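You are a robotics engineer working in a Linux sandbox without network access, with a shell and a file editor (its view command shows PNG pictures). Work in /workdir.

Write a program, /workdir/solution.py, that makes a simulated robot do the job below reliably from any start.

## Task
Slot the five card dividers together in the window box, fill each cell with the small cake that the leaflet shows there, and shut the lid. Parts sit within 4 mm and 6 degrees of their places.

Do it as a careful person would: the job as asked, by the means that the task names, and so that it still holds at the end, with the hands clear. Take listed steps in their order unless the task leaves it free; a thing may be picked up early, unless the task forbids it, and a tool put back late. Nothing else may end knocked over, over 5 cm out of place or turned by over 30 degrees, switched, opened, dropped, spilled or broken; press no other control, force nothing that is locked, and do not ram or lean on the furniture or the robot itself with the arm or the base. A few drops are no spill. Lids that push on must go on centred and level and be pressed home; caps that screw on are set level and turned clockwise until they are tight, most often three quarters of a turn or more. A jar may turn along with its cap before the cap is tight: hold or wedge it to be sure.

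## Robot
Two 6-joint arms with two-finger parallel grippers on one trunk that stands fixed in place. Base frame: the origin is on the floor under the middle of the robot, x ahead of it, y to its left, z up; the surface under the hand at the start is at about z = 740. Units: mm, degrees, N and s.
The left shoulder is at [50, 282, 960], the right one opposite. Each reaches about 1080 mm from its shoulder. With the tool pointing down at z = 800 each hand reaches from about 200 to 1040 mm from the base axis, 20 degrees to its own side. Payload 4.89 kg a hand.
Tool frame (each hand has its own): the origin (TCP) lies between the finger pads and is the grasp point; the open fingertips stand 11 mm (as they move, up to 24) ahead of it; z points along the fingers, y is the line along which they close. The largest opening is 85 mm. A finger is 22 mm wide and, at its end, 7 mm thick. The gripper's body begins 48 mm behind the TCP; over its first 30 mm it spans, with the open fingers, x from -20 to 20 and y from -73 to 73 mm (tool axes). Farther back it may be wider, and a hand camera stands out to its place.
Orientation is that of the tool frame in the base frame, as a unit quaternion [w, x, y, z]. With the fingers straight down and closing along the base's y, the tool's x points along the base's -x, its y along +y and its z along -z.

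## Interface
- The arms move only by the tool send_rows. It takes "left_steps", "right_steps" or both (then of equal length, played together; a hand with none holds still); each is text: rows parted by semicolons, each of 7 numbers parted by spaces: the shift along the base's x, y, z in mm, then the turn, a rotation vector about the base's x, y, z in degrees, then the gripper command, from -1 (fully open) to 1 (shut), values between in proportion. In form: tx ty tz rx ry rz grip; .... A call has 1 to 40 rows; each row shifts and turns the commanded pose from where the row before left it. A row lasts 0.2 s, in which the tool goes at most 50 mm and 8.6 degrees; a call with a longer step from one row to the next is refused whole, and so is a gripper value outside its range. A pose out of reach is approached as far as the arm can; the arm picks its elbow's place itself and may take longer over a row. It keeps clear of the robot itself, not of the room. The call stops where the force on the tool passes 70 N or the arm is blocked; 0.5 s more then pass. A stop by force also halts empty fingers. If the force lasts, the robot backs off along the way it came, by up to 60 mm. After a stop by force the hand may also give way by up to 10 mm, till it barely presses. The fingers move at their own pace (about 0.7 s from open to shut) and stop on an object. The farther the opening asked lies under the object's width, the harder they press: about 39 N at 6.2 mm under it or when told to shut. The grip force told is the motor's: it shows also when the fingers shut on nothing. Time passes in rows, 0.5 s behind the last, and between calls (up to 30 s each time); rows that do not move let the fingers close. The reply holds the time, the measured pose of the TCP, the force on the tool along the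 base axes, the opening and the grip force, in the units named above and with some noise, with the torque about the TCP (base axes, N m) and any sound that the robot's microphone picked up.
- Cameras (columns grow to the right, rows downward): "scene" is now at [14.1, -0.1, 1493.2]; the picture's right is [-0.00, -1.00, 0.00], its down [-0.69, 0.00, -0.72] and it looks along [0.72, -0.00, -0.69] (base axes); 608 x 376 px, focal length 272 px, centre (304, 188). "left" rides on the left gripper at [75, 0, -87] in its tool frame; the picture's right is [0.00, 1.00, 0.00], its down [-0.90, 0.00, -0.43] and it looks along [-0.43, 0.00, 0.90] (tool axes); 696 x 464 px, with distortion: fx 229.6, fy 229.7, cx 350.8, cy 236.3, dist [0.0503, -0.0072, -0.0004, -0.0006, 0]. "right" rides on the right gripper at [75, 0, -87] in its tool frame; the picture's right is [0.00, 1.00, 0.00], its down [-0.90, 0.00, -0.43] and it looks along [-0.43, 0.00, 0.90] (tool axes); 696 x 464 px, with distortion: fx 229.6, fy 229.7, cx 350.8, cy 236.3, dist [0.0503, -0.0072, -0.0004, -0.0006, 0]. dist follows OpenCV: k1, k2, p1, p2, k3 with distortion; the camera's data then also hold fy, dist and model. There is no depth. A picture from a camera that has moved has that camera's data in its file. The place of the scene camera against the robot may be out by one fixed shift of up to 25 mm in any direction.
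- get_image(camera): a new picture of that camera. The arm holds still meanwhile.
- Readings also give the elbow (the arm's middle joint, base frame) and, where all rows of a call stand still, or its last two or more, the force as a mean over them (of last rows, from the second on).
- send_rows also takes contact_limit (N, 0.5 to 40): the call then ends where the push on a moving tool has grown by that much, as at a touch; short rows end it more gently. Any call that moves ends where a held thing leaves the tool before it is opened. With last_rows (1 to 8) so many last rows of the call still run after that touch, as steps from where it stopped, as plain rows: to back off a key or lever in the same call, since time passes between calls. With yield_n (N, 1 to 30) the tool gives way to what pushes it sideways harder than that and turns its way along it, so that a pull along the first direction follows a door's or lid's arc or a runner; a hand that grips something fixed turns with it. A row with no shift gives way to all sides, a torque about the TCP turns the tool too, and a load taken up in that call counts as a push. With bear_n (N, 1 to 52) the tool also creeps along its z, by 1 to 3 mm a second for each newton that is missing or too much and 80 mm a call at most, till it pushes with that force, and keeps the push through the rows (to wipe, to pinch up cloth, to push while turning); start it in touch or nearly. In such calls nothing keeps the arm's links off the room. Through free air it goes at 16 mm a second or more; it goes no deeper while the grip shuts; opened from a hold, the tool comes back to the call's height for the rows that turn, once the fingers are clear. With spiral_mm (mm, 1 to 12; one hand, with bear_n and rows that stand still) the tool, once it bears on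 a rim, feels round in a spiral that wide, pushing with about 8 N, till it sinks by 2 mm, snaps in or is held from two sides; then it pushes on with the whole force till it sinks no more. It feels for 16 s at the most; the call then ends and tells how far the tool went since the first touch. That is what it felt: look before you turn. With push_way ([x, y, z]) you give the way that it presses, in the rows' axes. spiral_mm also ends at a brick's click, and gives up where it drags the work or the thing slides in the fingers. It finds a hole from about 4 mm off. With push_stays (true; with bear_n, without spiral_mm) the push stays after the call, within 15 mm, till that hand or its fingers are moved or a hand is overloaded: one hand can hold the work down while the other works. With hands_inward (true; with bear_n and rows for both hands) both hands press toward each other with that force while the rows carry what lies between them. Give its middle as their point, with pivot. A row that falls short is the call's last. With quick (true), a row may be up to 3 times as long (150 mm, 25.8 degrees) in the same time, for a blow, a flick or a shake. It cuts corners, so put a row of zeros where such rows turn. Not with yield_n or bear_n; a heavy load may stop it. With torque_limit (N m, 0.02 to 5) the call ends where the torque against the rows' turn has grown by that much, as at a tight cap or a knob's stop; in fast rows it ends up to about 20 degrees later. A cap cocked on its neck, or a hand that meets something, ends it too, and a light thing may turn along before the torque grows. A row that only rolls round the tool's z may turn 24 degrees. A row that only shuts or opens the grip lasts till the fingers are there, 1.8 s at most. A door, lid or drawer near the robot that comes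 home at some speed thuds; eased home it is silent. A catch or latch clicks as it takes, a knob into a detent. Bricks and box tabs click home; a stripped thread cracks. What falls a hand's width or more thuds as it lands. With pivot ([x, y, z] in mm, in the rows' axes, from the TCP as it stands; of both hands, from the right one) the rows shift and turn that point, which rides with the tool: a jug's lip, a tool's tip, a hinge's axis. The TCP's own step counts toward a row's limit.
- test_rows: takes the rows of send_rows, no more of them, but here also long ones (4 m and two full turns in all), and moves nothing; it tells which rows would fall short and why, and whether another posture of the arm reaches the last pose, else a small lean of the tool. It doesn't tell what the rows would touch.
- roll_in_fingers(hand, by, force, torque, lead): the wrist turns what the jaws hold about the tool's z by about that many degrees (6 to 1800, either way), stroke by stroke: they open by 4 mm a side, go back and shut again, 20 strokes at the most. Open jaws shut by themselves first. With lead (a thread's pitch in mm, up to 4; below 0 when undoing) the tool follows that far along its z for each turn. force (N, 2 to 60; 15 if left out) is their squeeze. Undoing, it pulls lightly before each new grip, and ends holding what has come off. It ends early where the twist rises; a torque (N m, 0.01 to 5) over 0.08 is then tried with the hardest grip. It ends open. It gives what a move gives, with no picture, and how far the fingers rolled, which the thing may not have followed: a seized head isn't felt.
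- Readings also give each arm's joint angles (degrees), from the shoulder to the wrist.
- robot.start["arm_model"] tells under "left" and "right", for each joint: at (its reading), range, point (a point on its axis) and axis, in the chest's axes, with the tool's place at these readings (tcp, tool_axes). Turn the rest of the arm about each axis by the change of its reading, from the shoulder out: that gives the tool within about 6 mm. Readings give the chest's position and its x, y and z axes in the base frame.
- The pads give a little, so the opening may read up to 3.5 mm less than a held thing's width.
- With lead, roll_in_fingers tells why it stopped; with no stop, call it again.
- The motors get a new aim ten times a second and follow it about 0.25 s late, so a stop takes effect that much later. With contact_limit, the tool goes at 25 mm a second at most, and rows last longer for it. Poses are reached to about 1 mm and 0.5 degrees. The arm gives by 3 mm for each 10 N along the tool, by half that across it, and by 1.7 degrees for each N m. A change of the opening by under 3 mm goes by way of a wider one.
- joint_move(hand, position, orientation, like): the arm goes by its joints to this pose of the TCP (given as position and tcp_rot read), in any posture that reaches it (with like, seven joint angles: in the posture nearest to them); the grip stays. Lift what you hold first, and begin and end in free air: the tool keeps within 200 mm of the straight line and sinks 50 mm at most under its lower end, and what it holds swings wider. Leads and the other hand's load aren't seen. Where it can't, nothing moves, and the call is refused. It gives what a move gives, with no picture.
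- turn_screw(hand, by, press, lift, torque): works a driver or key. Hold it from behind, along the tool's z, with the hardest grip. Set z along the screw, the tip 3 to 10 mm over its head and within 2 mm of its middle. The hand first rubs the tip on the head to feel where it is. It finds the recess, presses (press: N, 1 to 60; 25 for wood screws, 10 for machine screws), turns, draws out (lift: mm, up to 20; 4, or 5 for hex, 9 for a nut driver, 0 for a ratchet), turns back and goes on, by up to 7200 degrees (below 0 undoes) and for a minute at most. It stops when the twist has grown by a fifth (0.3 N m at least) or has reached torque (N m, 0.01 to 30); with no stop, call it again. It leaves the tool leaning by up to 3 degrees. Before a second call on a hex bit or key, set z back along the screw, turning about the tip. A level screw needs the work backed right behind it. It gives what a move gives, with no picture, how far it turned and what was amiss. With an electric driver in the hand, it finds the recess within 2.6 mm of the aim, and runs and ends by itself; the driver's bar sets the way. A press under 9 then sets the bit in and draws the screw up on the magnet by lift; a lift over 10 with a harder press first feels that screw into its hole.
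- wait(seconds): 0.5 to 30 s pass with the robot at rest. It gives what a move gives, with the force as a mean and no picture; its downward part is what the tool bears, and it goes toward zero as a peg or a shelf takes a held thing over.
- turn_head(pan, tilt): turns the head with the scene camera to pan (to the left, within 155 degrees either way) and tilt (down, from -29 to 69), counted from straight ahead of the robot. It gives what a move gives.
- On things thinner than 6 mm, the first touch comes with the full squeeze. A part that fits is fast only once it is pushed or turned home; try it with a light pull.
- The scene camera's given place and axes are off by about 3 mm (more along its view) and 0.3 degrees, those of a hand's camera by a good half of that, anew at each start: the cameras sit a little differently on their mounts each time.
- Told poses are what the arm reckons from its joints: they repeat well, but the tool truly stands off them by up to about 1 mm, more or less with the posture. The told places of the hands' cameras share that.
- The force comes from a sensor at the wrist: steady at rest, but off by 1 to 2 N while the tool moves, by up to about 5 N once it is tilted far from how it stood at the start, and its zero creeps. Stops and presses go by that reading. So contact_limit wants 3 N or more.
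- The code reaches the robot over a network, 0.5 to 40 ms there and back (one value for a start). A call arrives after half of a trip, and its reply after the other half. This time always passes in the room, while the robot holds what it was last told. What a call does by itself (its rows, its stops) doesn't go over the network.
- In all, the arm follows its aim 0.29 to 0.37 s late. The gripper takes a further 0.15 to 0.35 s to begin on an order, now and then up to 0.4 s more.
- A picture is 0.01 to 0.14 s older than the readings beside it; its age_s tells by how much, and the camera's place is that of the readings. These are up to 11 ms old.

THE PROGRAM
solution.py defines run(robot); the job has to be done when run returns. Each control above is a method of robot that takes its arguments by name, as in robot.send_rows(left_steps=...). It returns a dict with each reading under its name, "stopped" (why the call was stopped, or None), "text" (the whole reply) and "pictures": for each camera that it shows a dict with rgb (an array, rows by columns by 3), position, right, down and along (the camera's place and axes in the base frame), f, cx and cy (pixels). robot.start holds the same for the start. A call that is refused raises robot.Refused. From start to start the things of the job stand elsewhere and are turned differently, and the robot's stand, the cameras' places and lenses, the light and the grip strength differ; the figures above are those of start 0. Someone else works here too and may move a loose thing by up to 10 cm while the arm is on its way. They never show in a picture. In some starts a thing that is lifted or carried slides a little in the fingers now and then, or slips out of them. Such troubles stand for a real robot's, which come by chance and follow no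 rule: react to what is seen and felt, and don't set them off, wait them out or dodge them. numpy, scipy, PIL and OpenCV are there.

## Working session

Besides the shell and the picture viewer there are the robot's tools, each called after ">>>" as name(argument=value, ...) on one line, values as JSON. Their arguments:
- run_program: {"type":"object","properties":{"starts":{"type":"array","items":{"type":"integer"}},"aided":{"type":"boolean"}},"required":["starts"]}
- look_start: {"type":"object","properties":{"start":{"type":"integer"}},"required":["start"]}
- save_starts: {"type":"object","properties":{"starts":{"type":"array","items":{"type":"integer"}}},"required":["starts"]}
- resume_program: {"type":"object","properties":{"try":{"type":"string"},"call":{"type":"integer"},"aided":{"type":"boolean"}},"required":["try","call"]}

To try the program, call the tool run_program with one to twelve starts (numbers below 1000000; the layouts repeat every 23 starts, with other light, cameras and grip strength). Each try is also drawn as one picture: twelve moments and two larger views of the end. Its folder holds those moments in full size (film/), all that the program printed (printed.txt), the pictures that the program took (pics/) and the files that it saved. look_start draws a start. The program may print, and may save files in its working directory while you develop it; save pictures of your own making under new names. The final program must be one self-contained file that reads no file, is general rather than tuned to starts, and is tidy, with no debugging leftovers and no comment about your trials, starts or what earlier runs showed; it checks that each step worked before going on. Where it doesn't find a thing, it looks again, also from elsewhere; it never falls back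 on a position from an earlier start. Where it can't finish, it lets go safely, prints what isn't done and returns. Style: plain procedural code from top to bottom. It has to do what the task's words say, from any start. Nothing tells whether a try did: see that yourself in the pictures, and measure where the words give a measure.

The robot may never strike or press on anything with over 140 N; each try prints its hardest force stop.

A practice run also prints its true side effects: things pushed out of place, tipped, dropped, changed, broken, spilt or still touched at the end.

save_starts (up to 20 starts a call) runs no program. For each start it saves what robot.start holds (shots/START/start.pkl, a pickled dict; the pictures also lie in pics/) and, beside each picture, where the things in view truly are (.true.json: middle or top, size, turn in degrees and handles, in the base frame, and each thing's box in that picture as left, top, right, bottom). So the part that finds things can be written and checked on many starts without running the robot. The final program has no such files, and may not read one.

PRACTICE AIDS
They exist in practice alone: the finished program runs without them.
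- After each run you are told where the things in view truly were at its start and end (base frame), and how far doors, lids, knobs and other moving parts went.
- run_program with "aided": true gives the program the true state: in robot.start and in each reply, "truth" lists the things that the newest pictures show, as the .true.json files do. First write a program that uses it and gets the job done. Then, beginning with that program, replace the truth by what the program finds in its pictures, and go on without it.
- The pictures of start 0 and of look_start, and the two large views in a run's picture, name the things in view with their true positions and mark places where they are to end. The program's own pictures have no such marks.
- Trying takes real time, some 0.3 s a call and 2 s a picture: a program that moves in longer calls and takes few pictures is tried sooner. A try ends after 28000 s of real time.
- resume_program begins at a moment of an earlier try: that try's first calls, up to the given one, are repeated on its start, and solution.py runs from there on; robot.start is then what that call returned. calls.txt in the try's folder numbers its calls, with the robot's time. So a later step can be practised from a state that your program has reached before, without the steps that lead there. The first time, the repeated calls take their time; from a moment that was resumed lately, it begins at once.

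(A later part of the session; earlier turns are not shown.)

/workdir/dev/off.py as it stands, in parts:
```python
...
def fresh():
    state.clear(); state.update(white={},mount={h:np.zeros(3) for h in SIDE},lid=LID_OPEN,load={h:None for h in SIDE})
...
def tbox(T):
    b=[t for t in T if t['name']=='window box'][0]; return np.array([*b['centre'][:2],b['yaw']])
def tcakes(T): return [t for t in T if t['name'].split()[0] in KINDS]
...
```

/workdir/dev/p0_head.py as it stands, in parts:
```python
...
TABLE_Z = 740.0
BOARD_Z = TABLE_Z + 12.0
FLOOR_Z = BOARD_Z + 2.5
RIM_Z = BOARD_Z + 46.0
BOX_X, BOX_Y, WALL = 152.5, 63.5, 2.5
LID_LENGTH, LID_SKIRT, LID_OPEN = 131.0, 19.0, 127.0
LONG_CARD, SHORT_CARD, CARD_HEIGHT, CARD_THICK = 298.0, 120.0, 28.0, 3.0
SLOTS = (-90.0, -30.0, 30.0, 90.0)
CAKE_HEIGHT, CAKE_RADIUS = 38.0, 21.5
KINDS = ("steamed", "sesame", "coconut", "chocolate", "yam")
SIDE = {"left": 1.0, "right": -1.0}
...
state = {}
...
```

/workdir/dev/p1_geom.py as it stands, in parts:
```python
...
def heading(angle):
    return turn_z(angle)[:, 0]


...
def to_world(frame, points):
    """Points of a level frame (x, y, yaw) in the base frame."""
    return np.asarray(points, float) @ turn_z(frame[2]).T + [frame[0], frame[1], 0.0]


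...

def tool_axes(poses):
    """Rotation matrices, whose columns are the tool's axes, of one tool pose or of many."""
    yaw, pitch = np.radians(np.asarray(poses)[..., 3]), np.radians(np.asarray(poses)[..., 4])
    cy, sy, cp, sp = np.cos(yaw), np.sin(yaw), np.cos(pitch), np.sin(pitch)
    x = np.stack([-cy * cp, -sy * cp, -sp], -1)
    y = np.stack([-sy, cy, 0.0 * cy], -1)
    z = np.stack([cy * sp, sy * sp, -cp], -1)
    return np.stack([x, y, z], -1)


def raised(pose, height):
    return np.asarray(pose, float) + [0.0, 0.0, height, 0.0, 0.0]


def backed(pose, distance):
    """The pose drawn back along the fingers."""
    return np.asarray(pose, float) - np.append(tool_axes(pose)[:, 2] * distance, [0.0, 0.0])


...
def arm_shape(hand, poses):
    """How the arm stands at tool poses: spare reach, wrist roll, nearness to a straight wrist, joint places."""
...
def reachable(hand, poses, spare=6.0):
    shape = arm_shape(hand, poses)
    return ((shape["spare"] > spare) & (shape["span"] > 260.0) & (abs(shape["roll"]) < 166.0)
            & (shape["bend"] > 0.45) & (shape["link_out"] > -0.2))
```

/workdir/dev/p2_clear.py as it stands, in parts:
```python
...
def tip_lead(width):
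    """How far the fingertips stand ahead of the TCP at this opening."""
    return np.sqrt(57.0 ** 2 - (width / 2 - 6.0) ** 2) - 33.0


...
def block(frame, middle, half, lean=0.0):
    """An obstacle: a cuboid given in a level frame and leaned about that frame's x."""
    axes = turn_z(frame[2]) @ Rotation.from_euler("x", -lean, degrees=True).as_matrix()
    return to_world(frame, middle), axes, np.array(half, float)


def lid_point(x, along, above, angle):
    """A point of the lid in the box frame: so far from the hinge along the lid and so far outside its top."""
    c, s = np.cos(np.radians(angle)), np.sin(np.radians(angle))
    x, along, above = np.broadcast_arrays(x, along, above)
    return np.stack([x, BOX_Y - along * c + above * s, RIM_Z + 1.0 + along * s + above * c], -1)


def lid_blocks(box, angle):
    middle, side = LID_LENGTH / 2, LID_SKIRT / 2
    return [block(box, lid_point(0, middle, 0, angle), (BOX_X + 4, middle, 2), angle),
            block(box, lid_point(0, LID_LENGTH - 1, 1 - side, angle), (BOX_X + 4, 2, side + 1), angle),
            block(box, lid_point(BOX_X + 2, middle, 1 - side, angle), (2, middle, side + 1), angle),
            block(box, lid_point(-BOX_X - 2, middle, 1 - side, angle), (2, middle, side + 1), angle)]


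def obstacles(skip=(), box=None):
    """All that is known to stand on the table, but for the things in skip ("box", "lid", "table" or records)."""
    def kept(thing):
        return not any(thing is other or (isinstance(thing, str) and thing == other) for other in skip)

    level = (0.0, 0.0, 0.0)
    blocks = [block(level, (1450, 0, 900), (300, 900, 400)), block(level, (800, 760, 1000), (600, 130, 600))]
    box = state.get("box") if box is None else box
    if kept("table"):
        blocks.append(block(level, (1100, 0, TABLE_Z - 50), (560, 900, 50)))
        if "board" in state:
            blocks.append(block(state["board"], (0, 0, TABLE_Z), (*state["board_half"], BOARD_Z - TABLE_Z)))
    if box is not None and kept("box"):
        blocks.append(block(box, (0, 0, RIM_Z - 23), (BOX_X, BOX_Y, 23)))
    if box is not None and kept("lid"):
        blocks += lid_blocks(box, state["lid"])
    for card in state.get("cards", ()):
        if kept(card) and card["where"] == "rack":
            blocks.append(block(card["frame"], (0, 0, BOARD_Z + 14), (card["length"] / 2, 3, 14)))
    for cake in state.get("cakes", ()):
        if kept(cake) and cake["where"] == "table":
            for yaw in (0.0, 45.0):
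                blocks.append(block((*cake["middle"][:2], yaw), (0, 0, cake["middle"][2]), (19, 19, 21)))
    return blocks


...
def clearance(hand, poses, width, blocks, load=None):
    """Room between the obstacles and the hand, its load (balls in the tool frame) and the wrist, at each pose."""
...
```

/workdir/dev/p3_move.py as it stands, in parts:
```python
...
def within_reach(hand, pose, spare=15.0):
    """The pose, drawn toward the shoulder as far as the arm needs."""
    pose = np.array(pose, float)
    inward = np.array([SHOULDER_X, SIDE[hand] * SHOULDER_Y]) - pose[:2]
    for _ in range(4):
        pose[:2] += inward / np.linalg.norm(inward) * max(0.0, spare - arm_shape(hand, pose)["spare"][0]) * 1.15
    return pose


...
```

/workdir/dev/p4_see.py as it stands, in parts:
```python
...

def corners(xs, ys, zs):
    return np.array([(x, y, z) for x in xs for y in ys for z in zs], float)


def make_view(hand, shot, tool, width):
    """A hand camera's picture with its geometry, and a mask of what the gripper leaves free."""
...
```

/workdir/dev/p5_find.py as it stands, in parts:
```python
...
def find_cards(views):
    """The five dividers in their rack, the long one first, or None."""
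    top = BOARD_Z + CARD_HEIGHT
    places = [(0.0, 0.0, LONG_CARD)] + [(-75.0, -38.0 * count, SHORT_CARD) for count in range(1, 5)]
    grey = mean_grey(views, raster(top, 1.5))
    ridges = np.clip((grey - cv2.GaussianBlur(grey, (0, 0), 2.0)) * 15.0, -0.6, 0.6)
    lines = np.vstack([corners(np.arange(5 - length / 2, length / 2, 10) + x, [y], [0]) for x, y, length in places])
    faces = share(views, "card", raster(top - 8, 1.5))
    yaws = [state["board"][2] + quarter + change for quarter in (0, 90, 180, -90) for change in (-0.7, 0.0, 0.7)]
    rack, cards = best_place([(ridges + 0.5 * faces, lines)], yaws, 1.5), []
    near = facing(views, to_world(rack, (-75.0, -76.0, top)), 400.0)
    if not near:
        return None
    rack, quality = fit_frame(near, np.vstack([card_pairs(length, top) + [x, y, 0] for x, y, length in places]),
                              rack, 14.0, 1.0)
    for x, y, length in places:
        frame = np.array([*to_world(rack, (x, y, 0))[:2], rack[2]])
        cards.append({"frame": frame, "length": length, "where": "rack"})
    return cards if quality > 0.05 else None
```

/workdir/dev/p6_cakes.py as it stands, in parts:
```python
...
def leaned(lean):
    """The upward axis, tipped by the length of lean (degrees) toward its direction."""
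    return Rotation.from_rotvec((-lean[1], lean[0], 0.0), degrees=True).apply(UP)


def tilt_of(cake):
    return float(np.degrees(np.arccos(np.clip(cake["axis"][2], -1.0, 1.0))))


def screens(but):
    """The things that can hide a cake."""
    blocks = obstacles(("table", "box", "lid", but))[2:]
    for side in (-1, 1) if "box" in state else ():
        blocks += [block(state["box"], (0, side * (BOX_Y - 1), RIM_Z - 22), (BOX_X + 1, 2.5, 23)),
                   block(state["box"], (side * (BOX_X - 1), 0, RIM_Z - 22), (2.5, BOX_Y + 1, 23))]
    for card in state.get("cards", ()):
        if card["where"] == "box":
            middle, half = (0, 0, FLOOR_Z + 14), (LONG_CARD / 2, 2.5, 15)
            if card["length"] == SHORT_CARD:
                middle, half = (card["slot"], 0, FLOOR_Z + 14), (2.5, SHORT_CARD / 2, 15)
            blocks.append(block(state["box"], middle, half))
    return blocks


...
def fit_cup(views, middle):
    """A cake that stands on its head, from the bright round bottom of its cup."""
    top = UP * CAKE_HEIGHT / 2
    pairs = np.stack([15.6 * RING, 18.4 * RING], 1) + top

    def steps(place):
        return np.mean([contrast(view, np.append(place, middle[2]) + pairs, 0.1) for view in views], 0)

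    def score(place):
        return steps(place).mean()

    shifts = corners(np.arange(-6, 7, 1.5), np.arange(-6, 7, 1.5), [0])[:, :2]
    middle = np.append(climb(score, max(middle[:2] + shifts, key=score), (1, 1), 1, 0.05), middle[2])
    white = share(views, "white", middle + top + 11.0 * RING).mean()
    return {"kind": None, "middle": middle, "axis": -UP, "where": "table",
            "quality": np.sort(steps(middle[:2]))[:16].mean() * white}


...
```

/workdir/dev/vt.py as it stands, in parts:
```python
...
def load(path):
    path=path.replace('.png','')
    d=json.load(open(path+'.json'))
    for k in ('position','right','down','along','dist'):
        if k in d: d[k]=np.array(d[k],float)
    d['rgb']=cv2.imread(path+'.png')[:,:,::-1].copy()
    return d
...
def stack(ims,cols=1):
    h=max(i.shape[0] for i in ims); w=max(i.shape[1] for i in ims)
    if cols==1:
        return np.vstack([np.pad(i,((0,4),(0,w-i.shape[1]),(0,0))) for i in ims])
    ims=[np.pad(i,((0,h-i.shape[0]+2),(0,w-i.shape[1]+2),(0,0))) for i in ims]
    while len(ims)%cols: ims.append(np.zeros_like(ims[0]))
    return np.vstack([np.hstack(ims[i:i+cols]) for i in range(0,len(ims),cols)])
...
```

View /workdir/pics/a.png

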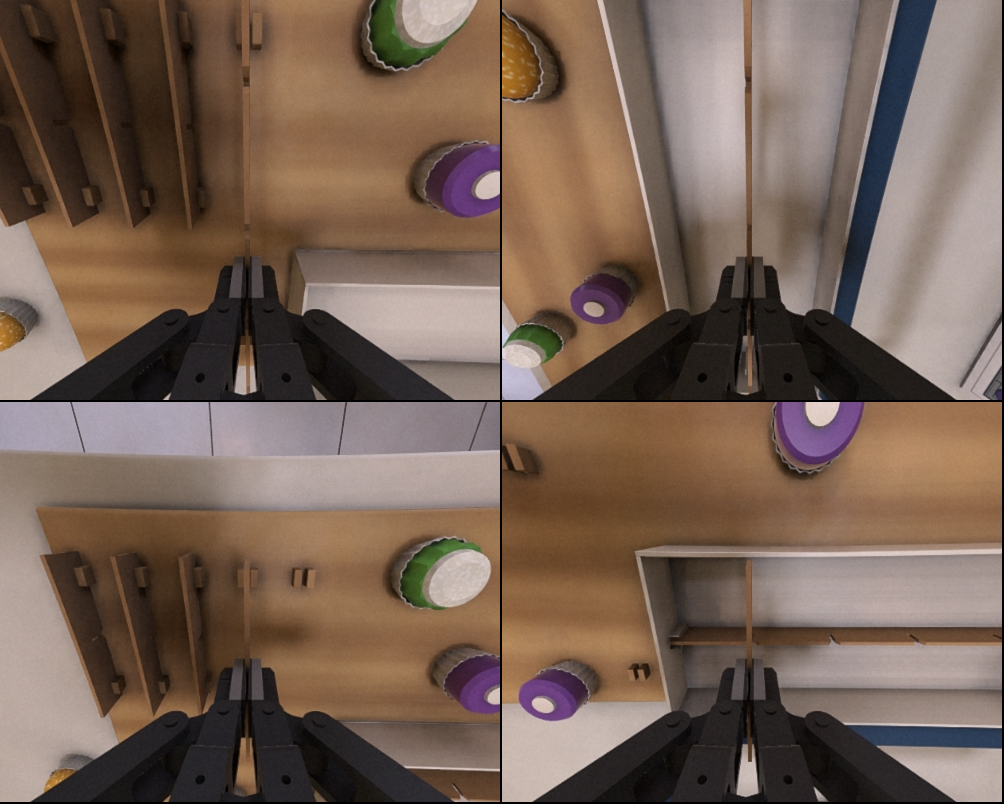

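```bash
cd /workdir && python3 - <<'E'
s=open('dev/p2_clear.py').read()
s=s.replace('''def obstacles(skip=(), box=None):''','''def wall_blocks(box):
    return [block(box, middle, half) for side in (-1, 1) for middle, half in (
        ((0, side * (BOX_Y - WALL / 2), RIM_Z - 23), (BOX_X, WALL / 2, 23)),
        ((side * (BOX_X - WALL / 2), 0, RIM_Z - 23), (WALL / 2, BOX_Y, 23)))]


def obstacles(skip=(), box=None):''')
s=s.replace('''            blocks.append(block(card["frame"], (0, 0, BOARD_Z + 14), (card["length"] / 2, 3, 14)))
''','''            blocks.append(block(card["frame"], (0, 0, BOARD_Z + 14), (card["length"] / 2, 3, 14)))
        if kept("table") and card["where"] != "rack":
            blocks.append(block(card["frame"], (0, 0, BOARD_Z + 5), (card["length"] / 2, 8, 5)))
''')
s+='''

def room_along(hand, paths, widths, blocks):
    """The least clearance along each path (rows: paths, columns: poses); -1000 where the arm does not reach."""
    paths = np.asarray(paths, float)
    room = np.full(len(paths), -1e3)
    rows = np.flatnonzero(reachable(hand, paths.reshape(-1, 5), 8.0).reshape(paths.shape[:2]).all(1))
    room[rows] = 1e3
    for column, width in enumerate(np.broadcast_to(widths, paths.shape[1])):
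        rows = rows[room[rows] > 0.0]
        if len(rows):
            room[rows] = np.minimum(room[rows], clearance(hand, paths[rows, column], width, blocks))
    return room
'''
open('dev/p2_clear.py','w').write(s)
s=open('dev/p1_geom.py').read()
s=s.replace('''    return np.asarray(pose, float) - np.append(tool_axes(pose)[:, 2] * distance, [0.0, 0.0])''','''    pose = np.array(pose, float)
    pose[..., :3] -= tool_axes(pose)[..., 2] * distance
    return pose''')
s=s.replace('''def tool_axes(poses):''','''def into_frames(frames, points):
    """The x and y of points (columns) in each of many level frames (rows)."""
    offset = np.asarray(points, float)[None, :, :2] - frames[:, None, :2]
    c, s = np.cos(np.radians(frames[:, 2:])), np.sin(np.radians(frames[:, 2:]))
    return np.stack([c * offset[..., 0] + s * offset[..., 1], c * offset[..., 1] - s * offset[..., 0]], -1)


def out_of_frames(frames, points):
    """The base frame's x and y of points (columns) that are given in each of many level frames (rows)."""
    x, y = np.asarray(points, float).T[:2]
    c, s = np.cos(np.radians(frames[:, 2:])), np.sin(np.radians(frames[:, 2:]))
    return np.stack([frames[:, :1] + c * x - s * y, frames[:, 1:2] + s * x + c * y], -1)


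def outside(points, low, high):
    """How far level points lie outside a rectangle; negative inside it."""
    beyond = np.maximum(np.subtract(low, points), np.subtract(points, high))
    return np.linalg.norm(np.maximum(beyond, 0.0), axis=-1) + np.minimum(beyond.max(-1), 0.0)


def combinations(*choices):
    """Every way to take one of each, as rows."""
    return np.stack(np.meshgrid(*choices, indexing="ij"), -1).reshape(-1, len(choices)).astype(float)


def tool_axes(poses):''')
open('dev/p1_geom.py','w').write(s)
import glob
for f in glob.glob('dev/p[4-6]*.py'):
    s=open(f).read()
    s=s.replace('''def corners(xs, ys, zs):
    return np.array([(x, y, z) for x in xs for y in ys for z in zs], float)


''','').replace('corners(','combinations(')
    s=s.replace('''    for side in (-1, 1) if "box" in state else ():
        blocks += [block(state["box"], (0, side * (BOX_Y - 1), RIM_Z - 22), (BOX_X + 1, 2.5, 23)),
                   block(state["box"], (side * (BOX_X - 1), 0, RIM_Z - 22), (2.5, BOX_Y + 1, 23))]
    for card in state.get("cards", ()):''','''    blocks += [(middle, axes, half + 1.0) for middle, axes, half in wall_blocks(state["box"])]
    for card in state["cards"]:''')
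    s=s.replace('''            middle, half = (0, 0, FLOOR_Z + 14), (LONG_CARD / 2, 2.5, 15)
            if card["length"] == SHORT_CARD:
                middle, half = (card["slot"], 0, FLOOR_Z + 14), (2.5, SHORT_CARD / 2, 15)
            blocks.append(block(state["box"], middle, half))
''','''            blocks.append(block(seat(card, state["box"]), (0, 0, FLOOR_Z + 14), (card["length"] / 2, 2.5, 15)))
''')
    s=s.replace('''    for x, y, length in places:
        frame = np.array([*to_world(rack, (x, y, 0))[:2], rack[2]])
        cards.append({"frame": frame, "length": length, "where": "rack"})''','''    for (x, y, length), slot in zip(places, (0.0, *SLOTS)):
        frame = np.array([*to_world(rack, (x, y, 0))[:2], rack[2]])
        cards.append({"frame": frame, "length": length, "slot": slot, "where": "rack"})''')
    open(f,'w').write(s)
E
cat > dev/p7_plan.py <<'E'


# ---------------------------------------------------------------- planning: cards, box wall and lid

CARD_GRIP_DEPTH, CARD_OPENING = 13.0, 18.0
WALL_GRIP_DEPTH, WALL_OPENING = 12.0, 24.0
LID_OPENING = 70.0
FLIPS = (-360.0, -180.0, 0.0, 180.0, 360.0)


def seat(card, box):
    """The frame of a card that sits in the box."""
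    return np.array([*to_world(box, (card["slot"], 0, 0))[:2], box[2] + (90.0 if card["length"] == SHORT_CARD else 0)])


def pinch(frame, tips, grip, width=CARD_THICK):
    """The tool pose that has its fingertips at that height, across the frame's x; grip is (along, flip, pitch)."""
    along, flip, pitch = grip
    return backed([*to_world(frame, (along, 0.0, tips)), frame[2] + flip, pitch], tip_lead(width))


def card_path(card, frame, grip, twist):
    """Tool poses that bring a held card over the box askew, under the rim, straight, and down to its seat."""
    tips = CARD_HEIGHT - CARD_GRIP_DEPTH
    askew = frame + [0.0, 0.0, twist * (20.0 if card["length"] == SHORT_CARD else 12.0)]
    return [pinch(askew, RIM_Z + 16 + tips, grip), pinch(askew, RIM_Z - 7 + tips, grip),
            pinch(frame, RIM_Z - 7 + tips, grip), pinch(frame, FLOOR_Z + tips, grip)]


def plan_card(card, box, skip=()):
    """The hand, its grip, the card's half turns on the way and the side it goes in askew to; None if there is none."""
    around = obstacles((card, *skip), box)
    inside = obstacles(("box", card, *skip), box) + wall_blocks(box)
    alongs = (-20.0, 20.0) if card["length"] == SHORT_CARD else (0.0,)
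    for lean in (0.0, 8.0, 16.0, 24.0, 30.0):
        for hand in ("right", "left"):
            grips = combinations(alongs, FLIPS[1:4], sorted({-lean, lean}))
            picks = np.array([pinch(card["frame"], BOARD_Z + CARD_HEIGHT - CARD_GRIP_DEPTH, grip) for grip in grips])
            rooms = room_along(hand, np.stack([picks, raised(picks, 25), raised(picks, 60)], 1), CARD_OPENING, around)
            ways = [(room, grip, turn, twist) for room, grip in zip(rooms, grips) if room > 2.0
                    for turn in FLIPS for twist in (-1.0, 1.0)]
            if not ways:
                continue
            paths = np.array([card_path(card, seat(card, box) + [0, 0, turn], grip, twist)
                              for _, grip, turn, twist in ways])
            rooms = np.minimum(room_along(hand, paths, CARD_OPENING, inside), [way[0] for way in ways])
            turning = abs(paths[:, 3, 3]) + np.array([abs(way[1][1]) for way in ways])
            best = np.argmax(np.minimum(rooms, 8.0) - 0.002 * turning)
            if rooms[best] > 2.0:
                return (hand, *ways[best][1:])
    return None


def drag_path(start, goal, wall, grip, count):
    """Tool poses that hold a wall (its frame in the box) while the box slides from start to goal."""
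    boxes = np.linspace(start, goal, count)
    return np.array([pinch([*to_world(box, (*wall[:2], 0))[:2], box[2] + wall[2]], RIM_Z - WALL_GRIP_DEPTH, grip)
                     for box in boxes])


def plan_drag(start, goal, skip=()):
    """The hand, the wall and the grip with which to slide the box to the goal; None if there are none."""
    ways = [((0.0, WALL / 2 - BOX_Y, 0.0), along) for along in (-110.0, -55.0, 0.0, 55.0, 110.0)]
    ways += [((side * (BOX_X - WALL / 2), 0.0, 90.0), along) for side in (-1, 1) for along in (-30.0, 25.0)]
    ways = [(wall, np.array([along, flip, pitch])) for wall, along in ways for flip in FLIPS
            for pitch in (-30.0, -15.0, 0.0, 15.0, 30.0)]
    paths = np.array([drag_path(start, goal, wall, grip, 6) for wall, grip in ways])
    ends = [np.stack([paths[:, end], raised(paths[:, end], 45.0)], 1) for end in (0, -1)]
    effort = [0.15 * abs(grip[2]) + 0.03 * abs(grip[0]) + 0.04 * abs(wall[0]) for wall, grip in ways]
    best = (-1e3, None)
    for hand in SIDE:
        room = room_along(hand, paths, WALL_OPENING, obstacles(("box", "lid", *skip)))
        for box, end in zip((start, goal), ends):
            room = np.minimum(room, room_along(hand, end, WALL_OPENING, obstacles(("box", *skip), box)))
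            far_walls = clearance(hand, raised(end[:, 0], WALL_GRIP_DEPTH + 8.0), WALL_OPENING, wall_blocks(box))
            room = np.minimum(room, np.where(far_walls > 2.0, 1e3, -1.0))
        scores = np.where(room > 3.0, np.minimum(room, 10.0) - effort, -1e3)
        if scores.max() > best[0]:
            best = (scores.max(), (hand, *ways[scores.argmax()]))
    return best[1]


def lid_path(box, grip, angles):
    """Tool poses in which the inner face of the rear finger leads the lid's edge, and later its tip the lid's top."""
    poses = []
    for angle in angles:
        _, y, z = lid_point(0.0, LID_LENGTH, 0.0, angle)
        y += np.interp(angle, (0.0, 20.0, 50.0, 60.0), (4.0, 10.0, 10.0, 0.0)) - LID_OPENING / 2
        z += np.interp(angle, (0.0, 10.0, 20.0, 50.0, 60.0), (1.0, 0.0, -4.0, -5.0, -13.0))
        poses.append(pinch([*to_world(box, (0, y, 0))[:2], box[2]], z, grip, LID_OPENING))
    return np.array(poses)


def plan_lid(box, skip=()):
    """The hand and the grip with which to lead the lid shut; None if there are none."""
    grips = combinations((0.0, -50.0, 50.0, -100.0, 100.0), FLIPS, (0.0, -12.0, 12.0, -24.0, 24.0))
    paths = np.array([lid_path(box, grip, (LID_OPEN + 8, 110.0, 90.0, 60.0, 30.0, 0.0)) for grip in grips])
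    paths = np.concatenate([paths, raised(paths[:, [0, -1]], 30.0)], 1)
    effort, best = 0.3 * abs(grips[:, 2]) + 0.03 * abs(grips[:, 0]) + 0.002 * abs(paths[:, 0, 3]), (-1e3, None)
    for hand in SIDE:
        room = room_along(hand, paths, LID_OPENING, obstacles(("box", "lid", *skip), box))
        scores = np.where(room > 3.0, -effort, -1e3)
        if scores.max() > best[0]:
            best = (scores.max(), (hand, grips[scores.argmax()]))
    return best[1]


# ---------------------------------------------------------------- planning: cakes

CAKE_OPENING, CAKE_HOLD, CAKE_WIDTH, CELL_OPENING = 58.0, 36.5, 40.0, 44.0
CELLS = combinations((-120.0, -60.0, 0.0, 60.0, 120.0), (31.0, -31.0), [FLOOR_Z + CAKE_HEIGHT / 2])
PITCHES = np.array([0.0, *np.arange(-68.0, 43.0, 5.0)])


def cake_poses(middles, turns, beyond):
    """Tool poses for each middle and each (yaw, pitch), with the fingertips so far beyond the middle."""
    poses = [[*middle, *turn] for middle in middles for turn in turns]
    return backed(poses, tip_lead(CAKE_WIDTH) - beyond)


def cake_room(hand, poses, blocks):
    """The clearance for gripping or letting go of a cake at each pose, with the ways there and away."""
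    paths = np.stack([poses, backed(poses, 30.0), backed(poses, 70.0), raised(poses, 40.0)], 1)
    return room_along(hand, paths, (CAKE_OPENING,) * 3 + (CAKE_WIDTH,), blocks)


def cake_grips(cake, hands, pitches, beyond, box=None):
    """The possible grips as (clearance, hand, pose); the fingers close square to a toppled cake's axis."""
    yaws = np.arange(-210.0, 211.0, 15.0)
    if 10.0 < tilt_of(cake) < 170.0:
        yaws = np.degrees(np.arctan2(cake["axis"][1], cake["axis"][0])) + np.array(FLIPS)
    poses, blocks = cake_poses([cake["middle"]], combinations(yaws, pitches), beyond), obstacles((cake,), box)
    return [(room, hand, pose) for hand in hands for room, pose in zip(cake_room(hand, poses, blocks), poses)
            if room > 2.0]


def plain_grip(cake, hands, box=None):
    """The best grip from straight above as (hand, pose), or None."""
    grips = cake_grips(cake, hands, [0.0], -1.0, box) if tilt_of(cake) < 10.0 else []
    return max(grips, key=lambda grip: min(grip[0], 12.0) - 0.02 * abs(grip[2][3]))[1:] if grips else None


def cell_pose(hand, cell, box):
    """The pose in which the hand has a cake in a cell, its fingers in two corners; None if it cannot."""
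    yaws = box[2] + np.arange(-405.0, 406.0, 90.0)
    poses = cake_poses([to_world(box, CELLS[cell])], combinations(yaws, [0.0]), -1.0)
    room = room_along(hand, np.stack([poses, raised(poses, 30.0), raised(poses, 60.0)], 1), CELL_OPENING,
                      lid_blocks(box, state["lid"]))
    x, y, _ = CELLS[cell]
    at_guide = (abs(x) > 100.0) & (x * y * np.sin(np.radians(2.0 * (yaws - box[2]))) > 0.0)
    scores = np.where(room > 4.0, np.minimum(room, 12.0) - 15.0 * at_guide - 0.01 * abs(yaws), -1e3)
    return poses[scores.argmax()] if scores.max() > -1e3 else None


def cell_hands(cell, box):
    return [hand for hand in SIDE if cell_pose(hand, cell, box) is not None]


def reaches(hand, places, height, spare=12.0):
    """Whether the hand gets over these level places, pointing down."""
    flat = np.reshape(places, (-1, 2))
    poses = np.column_stack([flat, np.full(len(flat), height), np.zeros((len(flat), 2))])
    return (arm_shape(hand, poses)["spare"] > spare).reshape(np.shape(places)[:-1])


def rack_points():
    return np.vstack([to_world(card["frame"], combinations(np.linspace(-1, 1, 7) * card["length"] / 2, [0], [0]))
                      for card in state["cards"]])[:, :2]


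def free_spots(cake, boxes):
    """Flat places to set a cake down on, clear of the box in each of its frames, with the room round each."""
    half_x, half_y = state["board_half"]
    local = combinations(np.arange(25.0 - half_x, half_x, 22.0), np.arange(-half_y - 140, half_y + 140, 22.0), [0])
    spots = to_world(state["board"], local)
    from_edge = outside(local[:, :2], (-half_x, -half_y), (half_x, half_y))
    spots[:, 2] = np.where(from_edge < 0.0, BOARD_Z, TABLE_Z)
    room = np.linalg.norm(spots[:, None, :2] - rack_points(), axis=-1).min(1) + 5.0
    boxes = np.atleast_2d(boxes)
    room = np.minimum(room, outside(into_frames(boxes, spots), (-BOX_X, -BOX_Y), (BOX_X, BOX_Y)).min(0))
    room = np.minimum(room, outside(into_frames(boxes[[0, -1]], spots), (-BOX_X, 0), (BOX_X, 140.0)).min(0))
    for other in state["cakes"]:
        if other is not cake and other["where"] == "table":
            room = np.minimum(room, np.linalg.norm(spots[:, :2] - other["middle"][:2], axis=1) - 10.0)
    good = (room > 50.0) & ((from_edge < -24.0) | (from_edge > 36.0)) & (abs(spots[:, 1]) < 490.0)
    return spots[good], room[good]


def rest_height(tilt):
    """How high a cake's middle is when it touches the ground tipped by so much."""
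    height, radius = np.array(SHAPES["yam"])[:, :2].T
    return float(np.max((CAKE_HEIGHT / 2 - height) * np.cos(np.radians(tilt)) + radius * np.sin(np.radians(tilt))))


def turned_pitches(cake, pose, tilt):
    """The pitches at which a cake gripped in this pose comes to the given tilt."""
    toward = cake["axis"] @ heading(pose[3])
    senses = (-1.0, 1.0) if tilt_of(cake) > 170.0 else (1.0 if toward >= 0.0 else -1.0,)
    pitches = [pose[4] + sense * (tilt_of(cake) - tilt) for sense in senses]
    return [pitch for pitch in pitches if PITCHES.min() - 1.0 <= pitch <= PITCHES.max() + 1.0]


def plan_drop(cake, hand, grip, pitch, tilt, boxes, fetchers):
    """Where the hand can set down a cake that it took in the grip, so that it can be dealt with from there."""
    spots, room = free_spots(cake, boxes)
    served = [reaches(fetcher, spots[:, :2], 860.0) for fetcher in SIDE]
    wanted = np.any([near for fetcher, near in zip(SIDE, served) if fetcher in fetchers], 0)
    scores = np.minimum(room, 75.0 if tilt < 40 else 130.0) + 30.0 * np.sum(served, 0) * (tilt < 40)
    scores -= 0.04 * np.linalg.norm(spots - cake["middle"], axis=1) + 0.05 * abs(spots[:, 0] - 720.0)
    spots = spots[np.argsort(-scores)[wanted[np.argsort(-scores)]]] + UP * rest_height(tilt)
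    turns = combinations(grip[3] + np.arange(-360.0, 360.0, 20.0), [pitch])
    axis, offset = (cake["axis"], cake["middle"] - grip[:3]) @ tool_axes(grip)
    blocks = obstacles((cake,))
    for first in range(0, len(spots), 25):
        poses = np.array([[*spot, *turn] for spot in spots[first:first + 25] for turn in turns])
        middles = poses[:, :3].copy()
        poses[:, :3] -= tool_axes(poses) @ offset
        rooms = cake_room(hand, poses, blocks)
        order = np.argsort(0.002 * np.arange(len(poses)) + 0.005 * abs(poses[:, 3] - grip[3]) - np.minimum(rooms, 7.0))
        for index in order[rooms[order] > 2.0][:8]:
            placed = dict(cake, middle=middles[index], axis=tool_axes(poses[index]) @ axis if tilt > 40 else UP)
            if can_go_on(cake, placed, boxes[-1], fetchers):
                return poses[index]
    return None


def can_go_on(cake, placed, box, fetchers):
    """Whether a cake, once set down so, can be fetched or stood up."""
    cakes = state["cakes"]
    state["cakes"] = [other for other in cakes if other is not cake]
    if tilt_of(placed) < 10.0:
        good = plain_grip(placed, fetchers, box) is not None
    else:
        grips = cake_grips(placed, SIDE, PITCHES[::2], 6.0, box)
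        good = sum(len(turned_pitches(placed, pose, 0.0)) for room, _, pose in grips if room > 3.0) > 1
    state["cakes"] = cakes
    return good


def plan_shift(cake, boxes, fetchers):
    """The hand, the grip and the pose to let go in, which move a cake to a free place and turn it toward upright."""
    tilt = tilt_of(cake)
    beyond = 2.0 if tilt < 40.0 else 6.0
    grips = cake_grips(cake, SIDE, PITCHES, beyond)
    for goal in [0.0] if tilt < 40.0 else [0.0, 12.0, tilt] if tilt < 112.0 else [76.0, 81.0, tilt]:
        ways = [(min(room, 7.0) - 0.002 * ((pose[4] + 8) ** 2 + (pitch + 8) ** 2) - 0.004 * abs(pose[3]), hand, pose,
                 pitch) for room, hand, pose in grips for pitch in turned_pitches(cake, pose, goal)]
        tried = set()
        for _, hand, pose, pitch in sorted(ways, key=lambda way: -way[0]):
            if (hand, round(pitch / 12.0)) not in tried and len(tried) < 8:
                tried.add((hand, round(pitch / 12.0)))
                drop = plan_drop(cake, hand, pose, pitch, goal, boxes, fetchers)
                if drop is not None:
                    return hand, pose, drop
    return None


# ---------------------------------------------------------------- planning: where the box is best worked on

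def box_candidates():
    """Frames on the board and clear of the rack in which the arms reach the whole box, with a cost for each."""
    start, (half_x, half_y) = state["box"], state["board_half"]
    local = combinations(np.arange(40.0 - half_x, half_x - 40, 15.0), np.arange(-half_y, half_y, 15.0), [0])
    frames = np.array([start] + [[x, y, start[2] + turn] for x, y, _ in to_world(state["board"], local)
                                 for turn in np.arange(-100.0, 101.0, 10.0)])
    feet = out_of_frames(frames, combinations((-100, 100), (-45, 45))).reshape(-1, 2)
    feet = into_frames(state["board"][None], feet).reshape(len(frames), -1, 2)
    frames = frames[outside(feet, -state["board_half"], state["board_half"]).max(1) < 0.0]
    cells = np.array([reaches(hand, out_of_frames(frames, CELLS), 860.0) for hand in SIDE])
    frames, cells = frames[cells.any(0).all(1)], cells[:, cells.any(0).all(1)]
    shift = np.linalg.norm(frames[:, :2] - start[:2], axis=1) + 2.0 * abs(frames[:, 2] - start[2])
    costs = 0.003 * shift + 0.6 * (shift > 0.0)
    for card in [card for card in state["cards"] if card["where"] == "rack"]:
        places = out_of_frames(frames, [(card["slot"], 0.0)])[:, 0]
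        yaws, needed = frames[:, 2] + seat(card, np.zeros(3))[2], np.full(len(frames), 1e4)
        for pitch in (24.0, -24.0, 16.0, -16.0, 8.0, -8.0, 0.0):
            poses = np.column_stack([places, np.full(len(frames), 850.0), yaws, np.full(len(frames), pitch)])
            needed[arm_shape("right", poses)["spare"] > 30.0] = abs(pitch)
        shaded = outside(into_frames(frames, [card["frame"]])[:, 0], (-BOX_X, 0), (BOX_X, 140.0)) < 40.0
        costs += 0.008 * needed + 1e3 * shaded
    return frames[costs < 50.0], cells[:, costs < 50.0], costs[costs < 50.0]


def swept(frames, points):
    """How near the box comes to each point (columns) as it slides to each frame (rows)."""
    return np.min([outside(into_frames(state["box"] + part * (frames - state["box"]), points), (-BOX_X, -BOX_Y),
                           (BOX_X, BOX_Y)) for part in np.linspace(0.0, 1.0, 11)], 0)


def plan_box():
    """The frame to work on the box in and the cakes to clear away first, with the least extra handling; or None."""
    frames, cells, costs = box_candidates()
    cakes = [cake for cake in state["cakes"] if cake["where"] == "table"]
    places = np.reshape([cake["middle"][:2] for cake in cakes], (-1, 2))
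    now = state["box"][None]
    near_rack = swept(frames, rack_points())
    costs += 1e3 * (near_rack < np.minimum(14.0, swept(now, rack_points()) - 1.0)).any(1)
    shaded = outside(into_frames(frames, places), (-BOX_X, BOX_Y), (BOX_X, 140.0)) < 25.0
    blocking = (swept(frames, places) < np.minimum(40.0, swept(now, places) - 1.0)) | shaded
    for index, cake in enumerate(cakes):
        if not cake_grips(cake, SIDE, PITCHES[::2], 2.0):
            costs += 1e3 * blocking[:, index]
        if tilt_of(cake) < 10.0:
            own = [cell for cell, kind in enumerate(state["kinds"]) if kind == cake["kind"]]
            near = np.array([reaches(hand, cake["middle"][:2], 860.0) for hand in SIDE])
            direct = cells[near][:, :, own].any(0).mean(1) if own else 1.0
            costs += np.where(blocking[:, index], 1.2, 1.0 - direct)
    for index in [index for index in np.argsort(costs)[:400] if costs[index] < 500.0][::3][:40]:
        box, first = frames[index], [cake for cake, flag in zip(cakes, blocking[index]) if flag]
        if (all(cell_hands(cell, box) for cell in range(len(CELLS))) and plan_lid(box, cakes)
                and all(plan_card(card, box, cakes) for card in state["cards"] if card["where"] == "rack")
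                and (np.allclose(box, state["box"]) or plan_drag(state["box"], box, first))):
            return box, first
    return None
E
cat > dev/e_plan.py <<'E'
exec(open('/workdir/dev/off.py').read())
import json
def layout(s):
    T={}
    for f in glob.glob(f'/workdir/shots/{s}/pics/*.true.json'):
        d=json.load(open(f)); d=d if isinstance(d,list) else d.get('things',d)
        for t in d: T[(t['name'],tuple(t['centre']))]=t
    T=list(T.values()); fresh(); state['box']=tbox(T)
    L=[t for t in T if t['name']=='long divider'][0]['centre']
    state['board']=np.array([L[0],L[1]+190,0.]); state['board_half']=np.array([159.,360.])
    state['cards']=[{'frame':np.array([L[0]-75*(k>0),L[1]-38*k,0.]),'length':SHORT_CARD if k else LONG_CARD,'slot':(0,*SLOTS)[k],'where':'rack'} for k in range(5)]
    state['cakes']=[]; rng=np.random.default_rng(s)
    for t in tcakes(T):
        az=90 if 10<t['tilt']<40 else rng.uniform(0,360)
        state['cakes'].append({'kind':t['name'].split()[0],'middle':np.array(t['centre']),'where':'table','axis':leaned(t['tilt']*heading(az)[:2])})
    state['kinds']=[k for k in KINDS for _ in (0,1)]
def do_shift(c,boxes,fetchers):
    r=plan_shift(c,boxes,fetchers)
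    if r is None: print('   NO SHIFT',c['kind'],c['middle'],round(tilt_of(c))); return False
    h,g,d=r; A=tool_axes(d)@tool_axes(g).T; t0=tilt_of(c)
    c['middle']=d[:3]+A@(c['middle']-g[:3]); c['axis']=A@c['axis']
    if tilt_of(c)<15: c['axis']=UP
    log.append('%s%d>%d(%d,%d)'%(h[0],t0,tilt_of(c),g[4],d[4])); return True
for s in (map(int,sys.argv[1:]) if sys.argv[1:] else range(23)):
    layout(s); t0=time.time(); b0=state['box'].copy(); log=[]
    r=plan_box()
    if r is None: print(s,'NO BOX PLAN'); continue
    box,first=r; t1=time.time()
    for c in first: do_shift(c,np.linspace(b0,box,8),list(SIDE))
    dr=plan_drag(b0,box) if not np.allclose(b0,box) else 0
    state['box']=box; log.append('|')
    P=[plan_card(c,box) for c in state['cards']]
    for c in state['cards']: c['where']='box'
    for c in state['cakes']:
        for _ in range(4):
            if tilt_of(c)>10 and not do_shift(c,[box],list(SIDE)): break
    log.append('|')
    for cell,k in enumerate(state['kinds']):
        hs=cell_hands(cell,box); cs=[c for c in state['cakes'] if c['kind']==k and c['where']=='table']
        ok=[c for c in cs if plain_grip(c,hs)]
        if not ok: 
            ok=[c for c in cs if do_shift(c,[box],hs)][:1] if len(cs)==1 else [cs[0] if do_shift(cs[0],[box],hs) else cs[1]]
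        if ok: ok[0]['where']='box'
    print(s,b0.astype(int),'->',(box-b0).astype(int),'drag',dr and (dr[0][0],dr[2].astype(int).tolist()),'cards',[p and int(p[1][2]) for p in P],*log,'%.0f+%.0fs'%(t1-t0,time.time()-t1),flush=True)
E
time python3 dev/e_plan.py
```

```text
0 NO BOX PLAN
1 NO BOX PLAN
2 NO BOX PLAN
3 NO BOX PLAN
4 NO BOX PLAN
5 NO BOX PLAN
6 NO BOX PLAN
7 NO BOX PLAN
8 NO BOX PLAN
9 NO BOX PLAN
10 NO BOX PLAN
11 NO BOX PLAN
12 NO BOX PLAN
13 NO BOX PLAN
14 NO BOX PLAN
15 NO BOX PLAN
16 NO BOX PLAN
17 NO BOX PLAN
18 NO BOX PLAN
19 NO BOX PLAN
20 NO BOX PLAN
21 NO BOX PLAN
22 NO BOX PLAN
real	0m30.560s
user	0m30.182s
sys	0m0.329s
```

```bash
cd /workdir && ls -la . dev && wc -l dev/*.py
```

```text
.:
total 52
drwxr-xr-x  7 agent agent  4096 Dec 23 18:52 .
drwxr-xr-x 22 root  root   4096 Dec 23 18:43 ..
drwxr-xr-x  3 agent agent  4096 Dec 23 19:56 dev
drwxr-xr-x  2 agent agent  4096 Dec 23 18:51 pics
drwxr-xr-x 20 agent agent  4096 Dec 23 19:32 runs
drwxr-xr-x 25 agent agent  4096 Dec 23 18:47 shots
-rw-r--r--  1 agent agent 19394 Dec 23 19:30 solution.py
drwxr-xr-x  3 agent agent  4096 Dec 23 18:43 start0

dev:
total 132
drwxr-xr-x 3 agent agent  4096 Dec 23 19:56 .
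drwxr-xr-x 7 agent agent  4096 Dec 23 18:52 ..
drwxr-xr-x 2 agent agent  4096 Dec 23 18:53 __pycache__
-rw-r--r-- 1 agent agent  1944 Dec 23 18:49 base0.py
-rw-r--r-- 1 agent agent  2954 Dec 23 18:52 base1.py
-rw-r--r-- 1 agent agent   256 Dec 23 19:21 build.py
-rw-r--r-- 1 agent agent   936 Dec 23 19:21 devtools.py
-rw-r--r-- 1 agent agent  1078 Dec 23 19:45 e_cakes.py
-rw-r--r-- 1 agent agent  2588 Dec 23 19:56 e_plan.py
-rw-r--r-- 1 agent agent  1501 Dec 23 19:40 off.py
-rw-r--r-- 1 agent agent  1178 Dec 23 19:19 p0_head.py
-rw-r--r-- 1 agent agent  5236 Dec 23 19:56 p1_geom.py
-rw-r--r-- 1 agent agent  5946 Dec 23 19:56 p2_clear.py
-rw-r--r-- 1 agent agent  6306 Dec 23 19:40 p3_move.py
-rw-r--r-- 1 agent agent  8507 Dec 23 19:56 p4_see.py
-rw-r--r-- 1 agent agent  6828 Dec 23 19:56 p5_find.py
-rw-r--r-- 1 agent agent  9830 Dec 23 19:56 p6_cakes.py
-rw-r--r-- 1 agent agent 17824 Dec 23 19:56 p7_plan.py
-rw-r--r-- 1 agent agent  2239 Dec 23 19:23 vt.py
-rw-r--r-- 1 agent agent  2025 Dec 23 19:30 x_collect.py
-rw-r--r-- 1 agent agent   871 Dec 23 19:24 x_geom.py
   37 dev/base0.py
   59 dev/base1.py
    7 dev/build.py
   13 dev/devtools.py
   13 dev/e_cakes.py
   44 dev/e_plan.py
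   28 dev/off.py
   30 dev/p0_head.py
  120 dev/p1_geom.py
  116 dev/p2_clear.py
  151 dev/p3_move.py
  154 dev/p4_see.py
  131 dev/p5_find.py
  193 dev/p6_cakes.py
  314 dev/p7_plan.py
   42 dev/vt.py
   41 dev/x_collect.py
   16 dev/x_geom.py
 1509 total
```

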